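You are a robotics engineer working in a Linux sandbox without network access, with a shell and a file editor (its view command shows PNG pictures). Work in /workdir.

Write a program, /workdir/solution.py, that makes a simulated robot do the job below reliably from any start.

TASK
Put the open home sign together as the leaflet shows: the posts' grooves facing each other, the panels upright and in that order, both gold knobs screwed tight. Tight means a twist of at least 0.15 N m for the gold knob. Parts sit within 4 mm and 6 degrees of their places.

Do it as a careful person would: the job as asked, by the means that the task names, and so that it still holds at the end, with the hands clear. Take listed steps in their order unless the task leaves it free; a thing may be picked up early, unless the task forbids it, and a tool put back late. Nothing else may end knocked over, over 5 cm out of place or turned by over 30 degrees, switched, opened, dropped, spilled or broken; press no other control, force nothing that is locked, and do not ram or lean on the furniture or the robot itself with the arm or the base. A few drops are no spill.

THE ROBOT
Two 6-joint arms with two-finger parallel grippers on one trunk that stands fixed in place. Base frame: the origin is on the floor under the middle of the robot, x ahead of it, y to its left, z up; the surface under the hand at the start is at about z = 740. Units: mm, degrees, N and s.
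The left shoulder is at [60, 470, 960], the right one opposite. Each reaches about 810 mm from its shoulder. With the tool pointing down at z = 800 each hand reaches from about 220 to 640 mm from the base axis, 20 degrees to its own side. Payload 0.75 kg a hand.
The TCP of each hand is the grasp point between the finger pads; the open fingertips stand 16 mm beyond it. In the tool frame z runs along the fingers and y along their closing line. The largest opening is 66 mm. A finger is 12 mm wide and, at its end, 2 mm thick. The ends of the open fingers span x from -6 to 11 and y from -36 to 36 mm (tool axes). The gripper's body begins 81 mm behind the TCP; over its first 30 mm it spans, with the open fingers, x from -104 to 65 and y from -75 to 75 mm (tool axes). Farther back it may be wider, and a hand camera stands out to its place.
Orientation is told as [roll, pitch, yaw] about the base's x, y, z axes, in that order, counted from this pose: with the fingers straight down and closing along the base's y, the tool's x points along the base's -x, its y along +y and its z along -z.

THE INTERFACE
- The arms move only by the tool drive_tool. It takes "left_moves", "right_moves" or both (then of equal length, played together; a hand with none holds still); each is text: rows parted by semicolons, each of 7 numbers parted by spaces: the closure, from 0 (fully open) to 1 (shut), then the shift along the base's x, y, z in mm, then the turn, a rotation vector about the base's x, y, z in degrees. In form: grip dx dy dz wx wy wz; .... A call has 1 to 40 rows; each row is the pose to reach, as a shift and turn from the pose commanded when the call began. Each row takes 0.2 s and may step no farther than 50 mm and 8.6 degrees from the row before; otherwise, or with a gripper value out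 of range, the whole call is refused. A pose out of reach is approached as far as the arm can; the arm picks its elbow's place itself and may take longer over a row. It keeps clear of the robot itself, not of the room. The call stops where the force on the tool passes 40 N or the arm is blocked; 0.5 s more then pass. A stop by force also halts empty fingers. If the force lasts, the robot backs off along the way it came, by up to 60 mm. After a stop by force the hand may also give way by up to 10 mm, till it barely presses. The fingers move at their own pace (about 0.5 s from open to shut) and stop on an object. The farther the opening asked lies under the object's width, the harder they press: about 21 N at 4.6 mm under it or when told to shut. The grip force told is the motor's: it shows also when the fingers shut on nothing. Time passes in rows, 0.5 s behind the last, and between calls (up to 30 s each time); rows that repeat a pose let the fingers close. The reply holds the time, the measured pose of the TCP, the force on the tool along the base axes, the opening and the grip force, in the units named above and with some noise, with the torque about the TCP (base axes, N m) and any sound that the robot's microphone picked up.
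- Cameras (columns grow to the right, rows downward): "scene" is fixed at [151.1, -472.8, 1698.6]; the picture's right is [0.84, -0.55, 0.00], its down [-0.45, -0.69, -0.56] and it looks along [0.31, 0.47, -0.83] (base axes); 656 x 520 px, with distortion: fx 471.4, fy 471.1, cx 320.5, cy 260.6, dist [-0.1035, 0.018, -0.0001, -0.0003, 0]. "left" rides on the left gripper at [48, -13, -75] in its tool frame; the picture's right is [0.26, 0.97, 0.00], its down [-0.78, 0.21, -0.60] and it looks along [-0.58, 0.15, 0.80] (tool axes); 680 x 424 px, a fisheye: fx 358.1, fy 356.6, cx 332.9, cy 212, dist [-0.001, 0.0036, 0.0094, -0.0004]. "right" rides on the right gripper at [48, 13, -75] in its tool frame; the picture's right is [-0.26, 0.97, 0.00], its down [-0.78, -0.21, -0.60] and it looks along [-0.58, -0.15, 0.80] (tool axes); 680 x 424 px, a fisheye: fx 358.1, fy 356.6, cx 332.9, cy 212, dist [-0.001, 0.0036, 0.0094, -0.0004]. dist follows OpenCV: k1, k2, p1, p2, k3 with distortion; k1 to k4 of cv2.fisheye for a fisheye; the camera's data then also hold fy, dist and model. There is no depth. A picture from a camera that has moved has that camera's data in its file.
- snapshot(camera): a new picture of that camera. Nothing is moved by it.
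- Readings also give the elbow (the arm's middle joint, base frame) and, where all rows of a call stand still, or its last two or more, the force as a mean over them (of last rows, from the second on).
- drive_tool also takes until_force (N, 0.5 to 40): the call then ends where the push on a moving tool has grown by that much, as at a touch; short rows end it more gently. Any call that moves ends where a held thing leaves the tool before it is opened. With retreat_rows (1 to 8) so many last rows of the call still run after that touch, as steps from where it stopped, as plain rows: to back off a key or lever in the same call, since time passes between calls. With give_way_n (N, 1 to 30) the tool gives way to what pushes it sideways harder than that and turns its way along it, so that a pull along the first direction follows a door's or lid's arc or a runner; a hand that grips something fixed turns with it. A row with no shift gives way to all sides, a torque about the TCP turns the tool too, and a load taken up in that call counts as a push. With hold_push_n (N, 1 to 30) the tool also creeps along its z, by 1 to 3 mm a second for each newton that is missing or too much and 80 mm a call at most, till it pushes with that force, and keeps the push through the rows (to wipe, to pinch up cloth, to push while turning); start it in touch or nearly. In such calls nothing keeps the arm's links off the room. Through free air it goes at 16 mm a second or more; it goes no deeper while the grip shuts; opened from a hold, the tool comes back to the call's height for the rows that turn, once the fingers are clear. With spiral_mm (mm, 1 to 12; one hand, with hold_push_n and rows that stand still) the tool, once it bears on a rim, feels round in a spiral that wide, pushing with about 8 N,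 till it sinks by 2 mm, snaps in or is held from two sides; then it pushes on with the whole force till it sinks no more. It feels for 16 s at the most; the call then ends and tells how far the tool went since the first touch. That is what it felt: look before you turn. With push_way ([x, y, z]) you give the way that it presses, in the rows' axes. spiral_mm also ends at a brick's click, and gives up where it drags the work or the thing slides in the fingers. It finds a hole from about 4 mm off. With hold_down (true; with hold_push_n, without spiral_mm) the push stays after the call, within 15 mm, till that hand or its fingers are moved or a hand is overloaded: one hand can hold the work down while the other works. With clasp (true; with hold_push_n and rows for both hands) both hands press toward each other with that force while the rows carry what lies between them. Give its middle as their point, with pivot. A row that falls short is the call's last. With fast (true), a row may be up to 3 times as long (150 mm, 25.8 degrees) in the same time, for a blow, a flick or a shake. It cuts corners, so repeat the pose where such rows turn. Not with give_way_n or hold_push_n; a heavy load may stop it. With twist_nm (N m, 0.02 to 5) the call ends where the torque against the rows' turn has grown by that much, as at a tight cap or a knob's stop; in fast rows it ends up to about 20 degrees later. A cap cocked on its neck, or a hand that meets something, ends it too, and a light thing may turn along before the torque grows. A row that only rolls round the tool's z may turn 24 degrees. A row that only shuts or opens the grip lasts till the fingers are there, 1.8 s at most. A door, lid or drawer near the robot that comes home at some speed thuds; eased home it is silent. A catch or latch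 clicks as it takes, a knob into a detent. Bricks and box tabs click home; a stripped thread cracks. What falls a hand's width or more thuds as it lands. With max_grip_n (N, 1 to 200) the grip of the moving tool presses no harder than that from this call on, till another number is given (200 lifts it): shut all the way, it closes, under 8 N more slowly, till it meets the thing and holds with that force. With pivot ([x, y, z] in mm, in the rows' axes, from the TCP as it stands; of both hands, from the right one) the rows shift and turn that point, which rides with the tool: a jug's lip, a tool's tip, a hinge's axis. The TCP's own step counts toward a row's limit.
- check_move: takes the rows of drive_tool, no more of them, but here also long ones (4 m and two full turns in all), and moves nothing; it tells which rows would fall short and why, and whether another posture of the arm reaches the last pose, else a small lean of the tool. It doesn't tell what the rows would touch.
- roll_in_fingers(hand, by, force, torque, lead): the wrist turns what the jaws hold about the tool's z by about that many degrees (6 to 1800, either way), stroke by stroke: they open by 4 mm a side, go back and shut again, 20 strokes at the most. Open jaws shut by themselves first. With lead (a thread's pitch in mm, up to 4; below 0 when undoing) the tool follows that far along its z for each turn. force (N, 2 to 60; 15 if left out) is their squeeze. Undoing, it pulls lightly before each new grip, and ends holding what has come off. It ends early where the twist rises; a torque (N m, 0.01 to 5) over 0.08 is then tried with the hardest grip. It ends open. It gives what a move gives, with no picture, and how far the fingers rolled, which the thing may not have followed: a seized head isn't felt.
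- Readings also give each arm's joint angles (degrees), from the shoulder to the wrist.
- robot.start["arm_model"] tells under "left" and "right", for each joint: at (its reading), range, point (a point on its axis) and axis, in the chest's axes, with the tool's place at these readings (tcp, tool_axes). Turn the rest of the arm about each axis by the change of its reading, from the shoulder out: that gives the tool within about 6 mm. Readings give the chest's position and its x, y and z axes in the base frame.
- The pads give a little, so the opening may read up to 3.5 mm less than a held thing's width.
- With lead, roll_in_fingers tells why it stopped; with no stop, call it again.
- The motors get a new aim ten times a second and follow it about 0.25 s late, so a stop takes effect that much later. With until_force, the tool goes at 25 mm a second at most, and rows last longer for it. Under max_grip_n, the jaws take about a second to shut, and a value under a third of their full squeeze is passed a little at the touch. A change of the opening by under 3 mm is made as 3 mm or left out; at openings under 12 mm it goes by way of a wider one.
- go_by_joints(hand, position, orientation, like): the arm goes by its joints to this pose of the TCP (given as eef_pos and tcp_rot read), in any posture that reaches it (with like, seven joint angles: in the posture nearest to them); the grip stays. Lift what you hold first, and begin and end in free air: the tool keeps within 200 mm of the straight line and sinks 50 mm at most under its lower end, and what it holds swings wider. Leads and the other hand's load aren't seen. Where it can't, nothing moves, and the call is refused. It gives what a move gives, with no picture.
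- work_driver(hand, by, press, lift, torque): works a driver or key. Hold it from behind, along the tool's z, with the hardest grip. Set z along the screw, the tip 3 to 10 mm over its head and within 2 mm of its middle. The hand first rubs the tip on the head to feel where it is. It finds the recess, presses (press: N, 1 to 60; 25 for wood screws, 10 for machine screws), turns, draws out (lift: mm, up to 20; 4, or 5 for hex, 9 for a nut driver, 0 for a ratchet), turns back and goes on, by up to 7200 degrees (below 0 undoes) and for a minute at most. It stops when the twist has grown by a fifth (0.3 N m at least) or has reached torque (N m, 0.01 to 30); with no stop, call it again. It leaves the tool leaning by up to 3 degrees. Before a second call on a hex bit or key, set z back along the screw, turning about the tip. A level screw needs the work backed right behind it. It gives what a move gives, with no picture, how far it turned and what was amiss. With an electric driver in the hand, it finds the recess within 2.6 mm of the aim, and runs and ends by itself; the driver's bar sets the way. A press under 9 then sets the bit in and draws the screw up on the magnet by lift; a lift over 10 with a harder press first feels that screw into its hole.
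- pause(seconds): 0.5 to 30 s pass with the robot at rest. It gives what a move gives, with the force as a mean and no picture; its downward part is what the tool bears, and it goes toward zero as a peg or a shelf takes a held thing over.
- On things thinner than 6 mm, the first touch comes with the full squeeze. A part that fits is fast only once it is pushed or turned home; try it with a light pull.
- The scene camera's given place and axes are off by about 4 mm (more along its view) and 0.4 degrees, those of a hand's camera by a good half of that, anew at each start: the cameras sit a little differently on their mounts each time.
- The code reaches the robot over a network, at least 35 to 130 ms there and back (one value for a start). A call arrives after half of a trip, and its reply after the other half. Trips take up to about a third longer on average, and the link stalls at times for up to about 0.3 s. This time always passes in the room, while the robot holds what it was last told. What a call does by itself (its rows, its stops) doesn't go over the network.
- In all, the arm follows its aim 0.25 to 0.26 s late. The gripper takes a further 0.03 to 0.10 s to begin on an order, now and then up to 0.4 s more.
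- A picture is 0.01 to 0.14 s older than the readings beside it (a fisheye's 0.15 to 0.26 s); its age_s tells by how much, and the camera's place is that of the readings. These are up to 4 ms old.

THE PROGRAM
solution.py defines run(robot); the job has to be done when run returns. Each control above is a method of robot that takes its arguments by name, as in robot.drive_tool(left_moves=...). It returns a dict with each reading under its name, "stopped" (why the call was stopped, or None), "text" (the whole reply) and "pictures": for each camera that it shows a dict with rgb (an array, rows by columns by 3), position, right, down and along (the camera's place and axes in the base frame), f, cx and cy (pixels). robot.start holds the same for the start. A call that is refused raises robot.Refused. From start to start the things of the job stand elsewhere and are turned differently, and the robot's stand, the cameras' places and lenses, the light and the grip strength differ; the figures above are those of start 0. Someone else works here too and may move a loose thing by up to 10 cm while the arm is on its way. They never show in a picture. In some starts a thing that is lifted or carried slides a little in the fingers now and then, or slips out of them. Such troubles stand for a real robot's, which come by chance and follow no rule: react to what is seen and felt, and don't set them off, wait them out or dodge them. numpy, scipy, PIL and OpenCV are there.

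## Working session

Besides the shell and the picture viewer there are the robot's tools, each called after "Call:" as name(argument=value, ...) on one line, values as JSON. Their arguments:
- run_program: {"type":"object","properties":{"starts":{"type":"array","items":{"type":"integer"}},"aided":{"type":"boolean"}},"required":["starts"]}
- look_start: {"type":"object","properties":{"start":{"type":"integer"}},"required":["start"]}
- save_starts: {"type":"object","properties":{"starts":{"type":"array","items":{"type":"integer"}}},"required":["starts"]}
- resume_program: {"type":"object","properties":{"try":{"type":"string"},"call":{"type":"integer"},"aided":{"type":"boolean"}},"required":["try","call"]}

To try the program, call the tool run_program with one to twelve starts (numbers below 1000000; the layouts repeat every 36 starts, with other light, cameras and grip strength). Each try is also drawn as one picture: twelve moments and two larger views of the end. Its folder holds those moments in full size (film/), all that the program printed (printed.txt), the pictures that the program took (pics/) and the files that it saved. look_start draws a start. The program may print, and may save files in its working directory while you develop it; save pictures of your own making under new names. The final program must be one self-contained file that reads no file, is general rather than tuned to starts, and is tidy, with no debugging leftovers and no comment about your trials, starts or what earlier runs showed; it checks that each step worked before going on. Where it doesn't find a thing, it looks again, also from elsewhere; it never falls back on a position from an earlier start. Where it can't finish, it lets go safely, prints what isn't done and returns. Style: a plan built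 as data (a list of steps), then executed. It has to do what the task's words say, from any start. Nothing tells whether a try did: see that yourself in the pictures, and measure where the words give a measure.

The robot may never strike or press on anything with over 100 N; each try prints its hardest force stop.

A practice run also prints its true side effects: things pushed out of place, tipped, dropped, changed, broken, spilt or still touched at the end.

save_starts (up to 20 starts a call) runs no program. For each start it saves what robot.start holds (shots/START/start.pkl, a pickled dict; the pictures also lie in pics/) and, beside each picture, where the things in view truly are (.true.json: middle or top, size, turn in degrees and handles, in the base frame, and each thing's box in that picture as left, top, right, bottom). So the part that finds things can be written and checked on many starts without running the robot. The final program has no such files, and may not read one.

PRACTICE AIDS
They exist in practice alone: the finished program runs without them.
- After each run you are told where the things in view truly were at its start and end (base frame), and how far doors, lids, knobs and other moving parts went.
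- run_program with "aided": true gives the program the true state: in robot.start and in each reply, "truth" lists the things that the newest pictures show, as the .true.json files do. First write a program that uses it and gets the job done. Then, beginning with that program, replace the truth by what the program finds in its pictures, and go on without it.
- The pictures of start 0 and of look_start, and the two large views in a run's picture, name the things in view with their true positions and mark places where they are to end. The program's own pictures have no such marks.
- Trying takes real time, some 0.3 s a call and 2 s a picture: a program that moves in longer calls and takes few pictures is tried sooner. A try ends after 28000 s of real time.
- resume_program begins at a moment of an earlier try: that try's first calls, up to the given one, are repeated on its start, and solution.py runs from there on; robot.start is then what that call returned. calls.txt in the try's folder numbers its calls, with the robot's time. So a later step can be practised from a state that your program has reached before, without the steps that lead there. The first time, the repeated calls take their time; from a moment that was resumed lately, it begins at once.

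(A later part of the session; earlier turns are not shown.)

View /workdir/view/s.png

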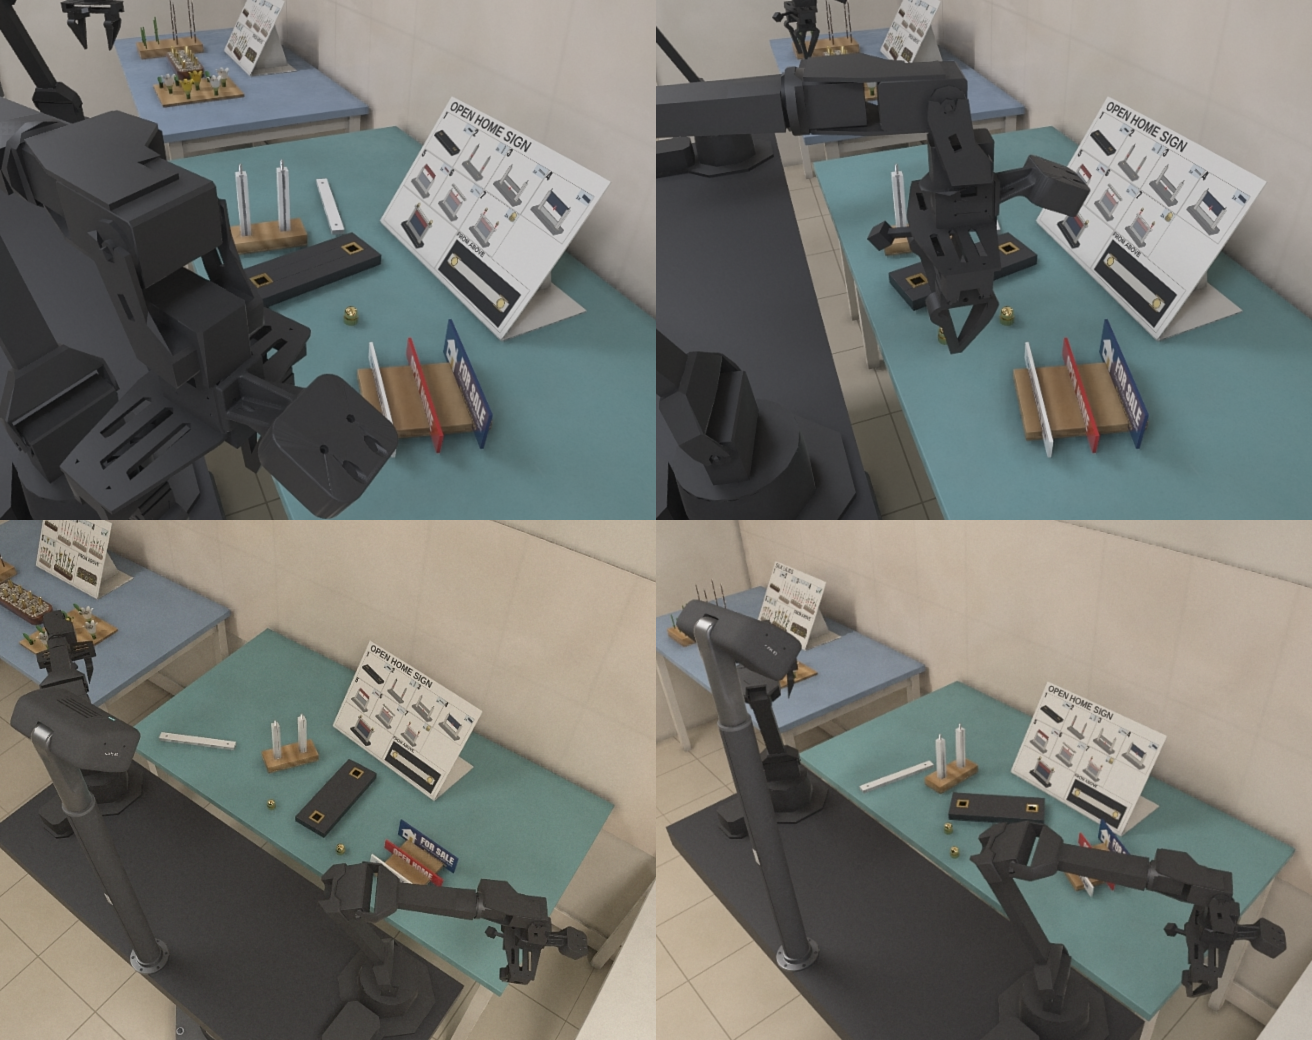

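```bash
cd /workdir && wc -l src/*.py && cat src/a_base.py src/b_shapes.py
```

```text
   110 src/a_base.py
   156 src/b_shapes.py
    73 src/c_kin.py
   136 src/d_belief.py
   294 src/e_vision.py
   182 src/f_arm.py
   250 src/g_cell.py
   147 src/h_find.py
   374 src/i_plan.py
   606 src/j_skills.py
    42 src/z_main.py
  2370 total
"""Assembles the open home sign: foot, two posts, three panels, top rail, two knobs.

Units are mm, radians and N. A pose is a 4 x 4 matrix in the base frame. The arms' readings are
off by some degrees, so one filter estimates the parts' poses together with the arms' and the
cameras' errors by fitting models of the parts to the pictures. Every fine move is aimed by it.
"""
import heapq
import itertools
from collections import namedtuple

import cv2
import numpy as np
from scipy import ndimage
from scipy.spatial import ConvexHull
from scipy.spatial.transform import Rotation

DEG = np.pi / 180
UP = np.array([0.0, 0.0, 1.0])
SIDES = ("left", "right")


class Trouble(Exception):
    """A step did not work out."""


# ---------------------------------------------------------------- poses

def turn(vector):
    return Rotation.from_rotvec(vector).as_matrix()


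def turn_vector(matrix):
    return Rotation.from_matrix(matrix).as_rotvec()


def about_y(angle):
    c, s = np.cos(angle), np.sin(angle)
    return np.array([[c, 0.0, s], [0.0, 1.0, 0.0], [-s, 0.0, c]])


def about_z(angle):
    c, s = np.cos(angle), np.sin(angle)
    return np.array([[c, -s, 0.0], [s, c, 0.0], [0.0, 0.0, 1.0]])


def frame(place=(0, 0, 0), axes=None):
    pose = np.eye(4)
    pose[:3, 3] = place
    if axes is not None:
        pose[:3, :3] = axes
    return pose


def flat(x, y, z, yaw=0.0):
    return frame((x, y, z), about_z(yaw))


def inverse(pose):
    return frame(-pose[:3, :3].T @ pose[:3, 3], pose[:3, :3].T)


def carry(pose, points):
    return np.asarray(points, float) @ pose[:3, :3].T + pose[:3, 3]


def shifted(pose, by):
    return frame(by) @ pose


def raised(pose, height):
    return shifted(pose, UP * height)


def yaw_of(pose):
    return np.arctan2(pose[1, 0], pose[0, 0])


def lean_of(pose):
    return np.arccos(np.clip(pose[2, 2], -1, 1))


def wrap(angle, period=2 * np.pi):
    return (angle + period / 2) % period - period / 2


def gap(start, goal):
    """Shift and turn that lead from one pose to the other, along the base axes."""
    return np.r_[goal[:3, 3] - start[:3, 3], turn_vector(goal[:3, :3] @ start[:3, :3].T)]


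def moved(pose, step):
    return frame(pose[:3, 3] + step[:3], turn(step[3:]) @ pose[:3, :3])


def size(vector):
    return float(np.linalg.norm(vector))


def unit(vectors):
    return vectors / (np.linalg.norm(vectors, axis=-1, keepdims=True) + 1e-12)


def adjoint(pose):
    """Maps a small motion in the pose's own axes to a twist about the base's origin."""
    out = np.zeros((6, 6))
    out[:3, :3] = out[3:, 3:] = pose[:3, :3]
    out[:3, 3:] = np.cross(pose[:3, 3], pose[:3, :3].T).T
    return out


# ---------------------------------------------------------------- shapes of the parts

TABLE, WHITE, DARK, WOOD, GOLD, RED, BLUE, BRASS, STEEL, ROBOT, PAPER, ROOM = range(12)

TABLE_Z = 740.0
FOOT_SIZE = (270.0, 100.0, 24.0)
SOCKET_X = 100.0
SOCKET_FLOOR = 6.0
POST_WIDTH, POST_HEIGHT, STUD_TOP = 20.0, 155.0, 175.0
BLOCK_HOLE_Y, BLOCK_FLOOR = 40.0, 6.0
SLOT_FLOOR = 8.0
BLOCK_SIZE, STAND_SIZE = (70.0, 160.0, 28.0), (120.0, 170.0, 19.0)
PANEL_LENGTH, PANEL_THICKNESS = 189.0, 5.0
PANELS = {"white panel": (WHITE, 32.0, -60.0), "blue panel": (BLUE, 68.0, 60.0),
          "red panel": (RED, 36.0, 0.0)}
RAIL_SIZE = (244.0, 26.0, 12.0)
KNOB_RADIUS, KNOB_HEIGHT = 12.5, 29.0
LEAFLET_WIDTH, LEAFLET_HEIGHT, LEAFLET_LEAN, LEAFLET_DEPTH = 420.0, 265.0, 141.0, 193.0


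class Solid:
    """A convex piece of a shape, with its faces and the edges that a picture can show."""

    def __init__(self, points, paint, outlined=True):
        self.points = np.array(points, float)
        self.paint = paint
        hull = ConvexHull(self.points)
        self.planes = np.unique(hull.equations.round(5), axis=0)
        self.middle = (self.points.min(0) + self.points.max(0)) / 2
        self.radius = np.linalg.norm(self.points - self.middle, axis=1).max()
        self.edges = []
        for face, others in enumerate(hull.neighbors if outlined else []):
            for other in others[others > face]:
                normals = hull.equations[[face, other], :3]
                if normals[0] @ normals[1] < 0.9999:
                    ends = np.intersect1d(hull.simplices[face], hull.simplices[other])
                    self.edges.append(np.vstack([self.points[ends], normals]))
        self.edges = np.reshape(self.edges, (-1, 4, 3))

    def hits(self, origin, rays):
        """Distance along each ray to the solid (inf for a miss) and the normal there."""
        depth, normal = np.full(len(rays), np.inf), np.zeros((len(rays), 3))
        to = self.middle - origin
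        near = np.flatnonzero(to @ to - (rays @ to) ** 2 < self.radius ** 2)
        slope = rays[near] @ self.planes[:, :3].T + 1e-12
        reach = -(self.planes[:, :3] @ origin + self.planes[:, 3]) / slope
        entries = np.where(slope < 0, reach, -np.inf)
        entry = entries.max(1)
        hit = (entry > 0) & (entry < np.where(slope > 0, reach, np.inf).min(1))
        depth[near[hit]] = entry[hit]
        normal[near[hit]] = self.planes[entries[hit].argmax(1), :3]
        return depth, normal

    def distance(self, points):
        """A lower bound of the points' distance from the solid, below 0 inside it."""
        return (points @ self.planes[:, :3].T + self.planes[:, 3]).max(-1)


def box(xs, ys, zs, paint, outlined=True):
    return Solid(list(itertools.product(xs, ys, zs)), paint, outlined)


def slab(length, width, height, paint):
    return box((-length / 2, length / 2), (-width / 2, width / 2), (0, height), paint)


def lathe(profile, paint, x=0.0, sides=20, outlined=True):
    """A round solid from (radius, height) pairs."""
    angles = np.arange(sides) * 2 * np.pi / sides
    return Solid([(x + r * np.cos(a), r * np.sin(a), z) for r, z in profile for a in angles],
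                 paint, outlined)


def foot_shape():
    top = FOOT_SIZE[2]
    solids = [slab(*FOOT_SIZE, DARK)]
    for x in (-SOCKET_X, SOCKET_X):
        solids.append(box((x - 16.4, x + 16.4), (-16.4, 16.4), (top - 1, top + 0.05), GOLD))
        solids.append(box((x - 11, x + 11), (-11, 11), (top - 1, top + 0.1), DARK, False))
    return solids


def post_shape():
    return [slab(POST_WIDTH, POST_WIDTH, POST_HEIGHT, WHITE),
            box((9, 10.05), (-3.5, 3.5), (0, POST_HEIGHT + 0.05), STEEL, False),
            lathe([(3, POST_HEIGHT), (3, STUD_TOP)], STEEL, sides=10, outlined=False)]


def rail_shape():
    top = RAIL_SIZE[2]
    holes = [lathe([(3.6, top - 1), (3.6, top + 0.05)], STEEL, x, 12) for x in (-SOCKET_X, SOCKET_X)]
    return [slab(*RAIL_SIZE, WHITE)] + holes


def knob_shape():
    ball = [(11.5 * np.cos(a), KNOB_HEIGHT - 11.5 + 11.5 * np.sin(a)) for a in np.arange(-30, 90, 19) * DEG]
    return [lathe([(KNOB_RADIUS, 0), (KNOB_RADIUS, 13)], BRASS), lathe(ball, BRASS)]


def leaflet_shape():
    profile = [(0, 0), (LEAFLET_LEAN, LEAFLET_HEIGHT), (LEAFLET_DEPTH, 0)]
    return [Solid([(x * LEAFLET_WIDTH / 2, y, z) for x in (-1, 1) for y, z in profile], PAPER, False)]


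def hull_of(solids):
    """The box around some solids."""
    points = np.vstack([solid.points for solid in solids])
    return box(*zip(points.min(0), points.max(0)), ROBOT, False)


def skin(solids, spacing):
    """Points all over the solids' surfaces."""
    points = []
    for solid in solids:
        for corners in solid.points[ConvexHull(solid.points).simplices]:
            count = int(np.linalg.norm(corners - np.roll(corners, 1, 0), axis=1).max() / spacing * 2) + 1
            shares = np.array([(i, j, count - i - j) for i in range(count + 1) for j in range(count + 1 - i)])
            points.append(shares @ corners / count)
    points = np.vstack([solid.points for solid in solids] + points)
    return points[np.unique(np.round(points / spacing), axis=0, return_index=True)[1]]


SHAPES = {
    "foot": foot_shape(),
    "post": post_shape(),
    "rail": rail_shape(),
    "knob": knob_shape(),
    "block": [slab(*BLOCK_SIZE, WOOD)],
    "stand": [slab(*STAND_SIZE, WOOD)],
    "leaflet": leaflet_shape(),
    **{name: [slab(PANEL_LENGTH, PANEL_THICKNESS, height, paint)]
       for name, (paint, height, _) in PANELS.items()},
}
HULLS = {kind: solids[0] if kind == "leaflet" else hull_of(solids) for kind, solids in SHAPES.items()}
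SKINS = {kind: skin([hull], 10) for kind, hull in HULLS.items() if kind != "leaflet"}

FULL_OPENING = 66.0
PAD = np.array([5.0, 0.0, 7.0])
FINGER = [
    [(12, 0, 14), (12, 1.8, 14), (2, 0, 13), (2, 1.8, 13), (23, 5.5, -41), (23, 23, -37),
     (-26, 5.5, -45), (-26, 23, -45), (19, 17, -16), (-15, 17, -20)],
    [(x, y, z) for x, z in [(22, -40), (28, -44), (30, -51), (28, -58), (22, -62), (21, -85),
                            (-22, -85), (-30, -52), (-25, -42)] for y in (6.5, 26.5)],
]
FINGERS = {sign: [Solid(np.multiply(part, (1, sign, 1)), ROBOT, False) for part in FINGER] for sign in (1, -1)}
FINGER_SKINS = {sign: skin(solids, 12) for sign, solids in FINGERS.items()}
HAND = [box((-24, 24), (-77, 77), (-104, -78), ROBOT, False),
        box((-42, 30), (-34, 34), (-235, -100), ROBOT, False),
        box((-108, -40), (-28, 28), (-142, -98), ROBOT, False),
        box((24, 65), (-26, 26), (-100, -72), ROBOT, False)]
UPPER_ARM = [box((-85, 45), (-50, 50), (-40, 345), ROBOT, False)]
FOREARM = [box((-32, 32), (-45, 45), (-30, 330), ROBOT, False)]
DECK = box((-300, 180), (-610, 610), (780, 835), ROBOT, False)
ARM_SKINS = skin(UPPER_ARM, 45), skin(FOREARM, 20), skin(HAND, 15)
```

```bash
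cd /workdir && cat src/g_cell.py src/h_find.py
```

```text
# ---------------------------------------------------------------- ways through free air

class Room:
    """Tells how far an arm, with what it holds, keeps from everything else."""

    def __init__(self, arm, ignore=(), opening=None, loaded=True):
        self.arm, cell = arm, arm.cell
        half = (arm.opening if opening is None else opening) / 2
        tool = [ARM_SKINS[2]] + [FINGER_SKINS[sign] + (0, sign * half, 0) for sign in (1, -1)]
        if arm.held and loaded:
            tool.append(carry(arm.held.value, SKINS[arm.held.kind]))
        self.skins = ARM_SKINS[0], ARM_SKINS[1], np.vstack(tool)
        self.obstacles = [(inverse(thing.pose), thing.hull, 25.0 * (thing.kind == "leaflet"))
                          for thing in cell.known() if thing is not arm.held and thing not in ignore]
        self.obstacles.append((np.eye(4), DECK, 8.0))
        if arm.other not in ignore:
            self.obstacles += [(inverse(pose), solid, 15.0) for q in [arm.other.q, *arm.other.reserved]
                               for _, pose, solids in arm.other.bodies(q) for solid in solids]
        self.middles = np.array([carry(inverse(into), solid.middle) for into, solid, _ in self.obstacles])
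        self.radii = np.array([solid.radius + extra for _, solid, extra in self.obstacles])
        self.floor = -np.inf if "table" in ignore else TABLE_Z

    def clearance(self, q, enough=40.0):
        least = enough
        for pose, own in zip(self.arm.links(q), self.skins):
            points = carry(pose, own)
            low, high = points.min(0), points.max(0)
            least = min(least, low[2] - self.floor)
            apart = np.linalg.norm(self.middles - np.clip(self.middles, low, high), axis=1) - self.radii
            for k in np.flatnonzero(apart < least):
                into, solid, extra = self.obstacles[k]
                least = min(least, solid.distance(carry(into, points)).min() - extra)
        return least

    def passes(self, start, end, margin):
        """Whether the way keeps the margin; next to its ends it may keep as little as these do."""
        length = np.abs(end - start) @ (550, 550, 450, 250, 250, 120)
        shares = np.linspace(0, 1, int(length / 18) + 3)[1:-1]
        first, last = self.clearance(start, margin), self.clearance(end, margin)
        needed = np.minimum(margin, np.minimum(first + 0.1 * shares * length, last + 0.1 * (1 - shares) * length)) - 1
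        return all(self.clearance(start + (end - start) * shares[k], margin) > needed[k]
                   for k in np.argsort(np.abs(shares - 0.5)))

    def retreats(self, q):
        """Postures higher up and drawn in from this one."""
        pose, out = self.arm.links(q)[2], np.array([np.cos(q[0]), np.sin(q[0]), 0])
        poses = np.array([shifted(pose, UP * up - out * back) for up, back in
                          [(50, 0), (120, 0), (120, 70), (220, 40), (200, 150), (300, 150), (20, 90), (280, 280)]])
        return [q] + [self.arm.joints(pose) for pose in poses[self.arm.reaches(poses)]]

    def route(self, goal, margin=22.0):
        """Joint readings to pass on the way to the goal, or None."""
        start, checked = self.arm.q, {}

        def passes(a, b):
            key = a.tobytes() + b.tobytes()
            if key not in checked:
                checked[key] = self.clearance(b, margin) > min(margin, self.clearance(goal)) - 1 and self.passes(a, b, margin)
            return checked[key]

        def length(way):
            return sum(size((b - a) * (5, 5, 4, 2, 2, 1)) for a, b in zip(way, way[1:]))

        leaving, coming = self.retreats(start), self.retreats(goal)
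        ways = [[start, a, b, goal] for a in leaving for b in coming]
        ways += [[start, a, np.r_[a[:5], b[5]], b, goal] for a in leaving[1:] for b in coming]
        ways += [[start, a, np.r_[b[:5], a[5]], b, goal] for a in leaving for b in coming[1:]]
        for way in sorted(ways, key=length):
            legs = [(a, b) for a, b in zip(way, way[1:]) if a is not b]
            if all(passes(a, b) for a, b in legs[:1] + legs[:0:-1]):
                return [b for _, b in legs]
        return None


# ---------------------------------------------------------------- the robot and its table

PARTS = {"leaflet": "leaflet", "stand": "stand", "block": "block", "foot": "foot", "rail": "rail",
         "first knob": "knob", "second knob": "knob", "first post": "post", "second post": "post",
         **{name: name for name in PANELS}}


class Cell:
    """The robot, the things before it, and the looking that keeps their poses up to date."""

    def __init__(self, robot):
        self.robot, self.belief, self.random = robot, Belief(), np.random.default_rng(0)
        self.arms = {side: Arm(self, side) for side in SIDES}
        data = robot.start["pictures"]["scene"]
        self.scene = Camera(self.belief, "scene", data, None, camera_pose(data), spread((3.5, 3.5, 5), 0.42))
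        self.things = {name: Thing(self.belief, name, kind) for name, kind in PARTS.items()}
        self.table = None

    def __getitem__(self, name):
        return self.things[name]

    def known(self):
        return [thing for thing in self.things.values() if thing.known]

    def missing(self):
        return [thing for thing in self.things.values() if not thing.known]

    def outlined(self):
        return [thing for thing in self.known() if thing.kind != "leaflet"]

    def family(self, thing):
        return [thing] + [other for other in self.known() if other.parent is thing]

    def bodies(self):
        bodies = [(thing, thing.pose, thing.solids) for thing in self.known()]
        bodies += [body for arm in self.arms.values() for body in arm.bodies()] + [(None, np.eye(4), [DECK])]
        return bodies + [(None, np.eye(4), [self.table])] * (self.table is not None)

    def call(self, name, **arguments):
        reply = getattr(self.robot, name)(**arguments)
        for arm in self.arms.values():
            arm.read(reply)
        return reply

    # ------------------------------------------------------------ moving

    def go(self, arm, pose):
        """Takes the tool to a pose by a clear way; the other arm makes room if it has to."""
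        goal = arm.joints(pose)
        room = Room(arm)
        way = room.route(goal) if room.clearance(goal) > 2 else None
        if way is None and not arm.other.held and not self.parked(arm.other):
            self.park(arm.other)
            return self.go(arm, pose)
        way = way or room.route(goal, 8.0)
        if way is None:
            raise Trouble(f"no clear way for the {arm}")
        arm.follow(way, 24.0 if arm.held else 36.0)

    def parked(self, arm):
        return arm.q[0] * np.sign(arm.link.shoulder[1]) > 5 * DEG and arm.place[2] > 1020

    def park(self, arm, heading=60):
        """Folds the arm up beside its shoulder, turned outward by so many degrees."""
        outward = about_z(heading * DEG * np.sign(arm.link.shoulder[1]))
        goal = arm.joints(frame(arm.link.shoulder + outward @ (220, 0, 90), outward @ TOOL_DOWN))
        if np.abs(goal - arm.q).max() > 10 * DEG:
            room = Room(arm)
            way = room.route(goal) or room.route(goal, 5.0)
            if way is None:
                raise Trouble(f"no clear way back for the {arm}")
            arm.follow(way)

    def open_wide(self, arm):
        """Opens empty fingers, where there is room, so that they hide less."""
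        if not arm.held and arm.closure > 0.05 and Room(arm, opening=FULL_OPENING).clearance(arm.q) > 3:
            arm.grip(FULL_OPENING)

    # ------------------------------------------------------------ looking

    def snapshot(self, camera):
        self.call("pause", seconds=0.5)
        return Picture(camera, self.robot.snapshot(camera=camera.name)["pictures"][camera.name]["rgb"])

    def fit(self, picture, things):
        """Takes in a picture. Gives the things that it confirms, and those that aren't near their believed place."""
        belief, astray, tried = self.belief, [], []
        start, prior = belief.values(), belief.cov
        while things:
            posterior, matches = match(belief, picture, things, self.bodies, self.random)
            shown = [thing for thing in things if matches[thing].points >= 8]
            doubtful = [thing for thing in shown if matches[thing].share < 0.85 and not thing.seated and thing not in tried]
            tried += doubtful
            jolted = self.jolted(picture, posterior, {thing: matches[thing] for thing in doubtful})
            misfits = [thing for thing in shown if matches[thing].share < 0.45]
            if not jolted and not misfits:
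                belief.cov = posterior
                return [thing for thing in shown if matches[thing].share > 0.6], astray
            belief.restore(start)
            belief.cov = prior
            for thing, value in jolted.items():
                thing.value = value
                thing.jolt()
            start = belief.values()
            if not jolted:
                astray, things = astray + misfits, [thing for thing in things if thing not in misfits]
        return [], astray

    def jolted(self, picture, cov, matches):
        """New values for those of the things that suit the picture clearly better after a jolt."""
        belief, values, found = self.belief, self.belief.values(), {}
        for thing, before in matches.items():
            if thing.parent not in found:
                belief.cov = cov.copy()
                thing.jolt()
                after = match(belief, picture, self.family(thing), self.bodies, self.random)[1][thing]
                gain = (after.share - before.share) * min(after.points, before.points)
                if after.share > max(0.7, before.share + 0.1) and gain > 6:
                    found[thing] = thing.value
                    note("jolted", thing, before, after, gap(values[belief.nodes.index(thing)], thing.value) / spread(1, 1))
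                belief.restore(values)
        return found

    def look(self, camera):
        """Takes a picture, looks in it for what was moved or is missing, and gives the things it confirms."""
        picture = self.snapshot(camera)
        if camera is self.scene:
            find_table(self, picture)
        seen, astray = self.fit(picture, self.outlined())
        if seen or camera is self.scene:
            for thing in self.things.values():
                if thing.parent is None and (thing in astray or not thing.known) and find(self, picture, thing):
                    seen += self.family(thing)
        return seen

    def viewpoints(self, arm, focus):
        """Tool poses in reach from which the hand's camera looks at the focus, past the fingers."""
        count, mount = 700, arm.camera.value
        bearings, dips = self.random.uniform(0, 2 * np.pi, count), self.random.uniform(15, 80, count) * DEG
        distances, aims = self.random.uniform(150, 420, count), self.random.uniform(36, 56, count) * DEG
        poses = []
        for bearing, dip, distance, aim in zip(bearings, dips, distances, aims):
            sight = about_z(bearing) @ about_y(dip)[:, 0]
            axes = about_z(bearing) @ about_y(dip + aim - np.pi / 2) @ TOOL_DOWN
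            poses.append(frame(focus - sight * distance - axes @ mount[:3, 3], axes))
        poses = np.array(poses)
        return poses[arm.reaches(poses, 15) & (np.linalg.norm((poses[:, :3, 3] - arm.link.shoulder)[:, :2], axis=1) > 230)]

    def take_view(self, arm, focus, wanted, margin=30.0):
        """Looks at the focus from where a picture will tell most about the wanted quantities."""
        room, here, things = Room(arm), arm.q, self.outlined()
        cov = self.belief.cov.copy()
        self.belief.fade(arm.part, 0.0, arm.PLAY)
        root, self.belief.cov = self.belief.root(), cov
        wanted, views = wanted @ root, []
        for pose in self.viewpoints(arm, focus):
            q = arm.joints(pose)
            if len(views) < 30 and room.clearance(q, margin + 1) > margin:
                arm.q = q
                outline = Outline(arm.camera, things, self.bodies())
                information = np.eye(root.shape[1]) + (outline.information(root) if len(outline.own) > 5 else 0)
                arm.q = here
                doubt = np.sqrt(np.trace(wanted @ np.linalg.solve(information, wanted.T)))
                views.append((doubt * (1 + 0.03 * np.abs(q - here).sum()), q))
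        for _, q in sorted(views, key=lambda view: view[0])[:5]:
            way = room.route(q)
            if way:
                arm.follow(way)
                self.open_wide(arm)
                return self.look(arm.camera)
        return []

    def doubt(self, wanted):
        return np.sqrt(np.einsum("ij,jk,ik->i", wanted, self.belief.cov, wanted).max())


# ---------------------------------------------------------------- finding things

GRID = 4.0
GRID_ORIGIN = np.array([100.0, -760.0])
GRID_POINTS = GRID_ORIGIN + np.moveaxis(np.mgrid[:230, :380], 0, -1) * GRID


class Plan:
    """A picture as seen from above, level by level, without what known bodies cover."""

    def __init__(self, picture, bodies):
        self.picture, self.levels, camera = picture, {}, picture.camera
        self.free = np.ones(picture.rgb.shape[:2], np.float32)
        eye = inverse(camera.pose)
        for _, pose, solids in bodies:
            for solid in solids:
                points = carry(pose, solid.points)
                points = ((points[:, None] + points[None]) / 2).reshape(-1, 3) if len(points) < 20 else points
                points = points[carry(eye, points)[:, 2] > 8]
                if solid.paint != TABLE and len(points) > 2:
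                    spots = np.clip(camera.project(points), -2000, 2000).astype(np.int32)
                    cv2.fillConvexPoly(self.free, cv2.convexHull(spots), 0.0)

    def layer(self, paint, height):
        """For each cell at this height: the chance of the paint less one half, 0 where nothing is seen."""
        if height not in self.levels:
            points = np.dstack([GRID_POINTS, np.full(GRID_POINTS.shape[:2], TABLE_Z + height)])
            spots = self.picture.camera.project(points)
            ahead = carry(inverse(self.picture.camera.pose), points)[..., 2] > 30
            self.levels[height] = spots, sample(self.free, spots) * ahead
        spots, free = self.levels[height]
        return (sample(self.picture.chance(paint), spots) - 0.5) * free


def patch(length, width, step=8.0):
    xs, ys = (np.linspace(-side / 2, side / 2, int(side / step) + 1) * (side > step) for side in (length, width))
    return np.array(list(itertools.product(xs, ys)))


def border(length, width, step=8.0):
    points = patch(length, width, step)
    return points[(np.abs(points) > np.array([length, width]) / 2 - 0.1).any(1)]


def pattern(cell, thing):
    """Marks (paint, heights, points, weight) that tell the thing from above; a mark fits at any of its heights."""
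    if thing.kind == "leaflet":
        half, slope = LEAFLET_WIDTH / 2, LEAFLET_LEAN / LEAFLET_HEIGHT
        marks = [(TABLE, [0], patch(LEAFLET_WIDTH, 0) - (0, 10), 1.5)]
        for z in (8, 45, 90, 170):
            marks.append((WHITE, [z], patch(LEAFLET_WIDTH - 20, 0) + (0, z * slope), 0.4))
            marks.append((WHITE, [z], np.array([(x, z * slope) for x in (8 - half, half - 8)]), 0.15))
            marks.append((WHITE, [z], np.array([(x, z * slope) for x in (-12 - half, half + 12)]), -0.15))
        return marks
    length, width, height = np.ptp(thing.solids[0].points, axis=0)
    paint, top = thing.solids[0].paint, round(height)
    marks = [(paint, [top], patch(length - 10, width - 10, min(8, width / 5)), 1.0),
             (TABLE, [0, top], border(length + 16, width + 16), 1.0)]
    if thing.kind == "foot":
        marks.append((GOLD, [top], np.vstack([border(27, 27, 6) + (x, 0) for x in (-SOCKET_X, SOCKET_X)]), 0.5))
    for part in cell.family(thing)[1:]:
        length, _, height = np.ptp(part.hull.points, axis=0)
        points = carry(part.value, np.c_[patch(length - 14, 0), patch(length - 14, 0)[:, 0] * 0])[:, :2]
        shares = (0.5, 0.8) if part.kind == "post" else (0.75,)
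        marks += [(part.solids[0].paint, [round(part.value[2, 3] + height * share)], points, 0.25) for share in shares]
    return marks


def candidates(plan, marks, turns, allowed):
    """The poses on the table that suit the marks best, with their scores between -1 and 1."""
    layers = [np.max([plan.layer(paint, height) for height in heights], 0).astype(np.float32)
              for paint, heights, _, _ in marks]
    best, best_yaw = np.full(allowed.shape, -1.0), np.zeros(allowed.shape)
    for yaw in turns:
        score = 0
        for layer, (_, _, points, weight) in zip(layers, marks):
            cells = np.round(points @ about_z(yaw)[:2, :2].T / GRID).astype(int)
            reach = np.abs(cells).max()
            kernel = np.zeros((2 * reach + 1, 2 * reach + 1), np.float32)
            np.add.at(kernel, tuple((cells + reach).T), weight / len(cells))
            score = score + cv2.filter2D(layer, -1, kernel, borderType=cv2.BORDER_CONSTANT)
        score = np.where(allowed, 2 * score / sum(abs(mark[3]) for mark in marks), -1)
        best_yaw[score > best], best = yaw, np.maximum(best, score)
    peaks = np.argwhere((best == ndimage.maximum_filter(best, 9)) & (best > 0))
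    found = [(best[i, j], flat(*GRID_POINTS[i, j], TABLE_Z, best_yaw[i, j])) for i, j in peaks]
    return sorted(found, key=lambda candidate: -candidate[0])[:3]


def find_table(cell, picture):
    """Takes the table's top as the convex hull of what the scene camera shows of it."""
    top = ndimage.binary_opening(Plan(picture, []).layer(TABLE, 0) > 0, iterations=3)
    labels, count = ndimage.label(top)
    areas = ndimage.sum(top, labels, np.arange(1, count + 1))
    if count and areas.max() > 3000:
        points = GRID_POINTS[np.isin(labels, 1 + np.flatnonzero(areas > 600))]
        if cell.table is not None:
            points = np.vstack([points, cell.table.points[:, :2]])
        corners = cv2.approxPolyDP(cv2.convexHull(points.astype(np.float32)), 4.0, True)[:, 0]
        cell.table = Solid([(x, y, z) for x, y in corners for z in (TABLE_Z - 400, TABLE_Z - 0.1)], TABLE, False)


def on_table(cell, points):
    """How far inside the table's edge these places lie."""
    return -cell.table.distance(np.concatenate([points[..., :2], points[..., :1] * 0 + TABLE_Z - 200], -1))


def stock(cell, holder):
    """Puts into the belief what the block or the stand holds at the start."""
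    if holder.kind == "block":
        load = [(name, frame((0, y, BLOCK_FLOOR))) for name, y in
                (("first post", -BLOCK_HOLE_Y), ("second post", BLOCK_HOLE_Y))]
    else:
        load = [(name, frame((0, y, SLOT_FLOOR))) for name, (_, _, y) in PANELS.items() if holder.kind == "stand"]
    for name, pose in load:
        cell[name].put(holder, pose, spread((1.5 if holder.kind == "stand" else 0.4, 0.4, 0.3), 0.5))
        cell[name].known = True


def find(cell, picture, thing):
    """Looks for a thing that stands on the table: all over it, or near where it was if it was known."""
    if cell.table is None or thing.kind in ("post", *PANELS):
        return False
    belief, known, family = cell.belief, thing.known, cell.family(thing)
    allowed = on_table(cell, GRID_POINTS) > 0
    turns = np.arange(0, 2 * np.pi if thing.kind in ("stand", "leaflet") else np.pi, 4 * DEG) - np.pi
    if known:
        allowed &= np.linalg.norm(GRID_POINTS - thing.place[:2], axis=2) < 150
        turns = yaw_of(thing.pose) + np.arange(-88, 89, 4) * DEG
    else:
        stock(cell, thing)
        family = cell.family(thing)
    plan = Plan(picture, [body for body in cell.bodies() if body[0] not in family])
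    start, cov = belief.values(), belief.cov.copy()
    for score, pose in candidates(plan, pattern(cell, thing), [0.0] if thing.kind == "knob" else turns, allowed):
        if score > (0.45 if thing.kind in ("rail", "knob") and not known else 0.3):
            thing.known = True
            thing.put(None, pose, spread((6, 6, 0.1), (0.05, 0.05, 0 if thing.kind == "knob" else 3)))
            if thing.kind == "leaflet" or thing in cell.fit(picture, family)[0]:
                note("found", thing, score, known)
                return True
            belief.restore(start)
            belief.cov = cov.copy()
    for member in family:
        member.known = known
    return False
```

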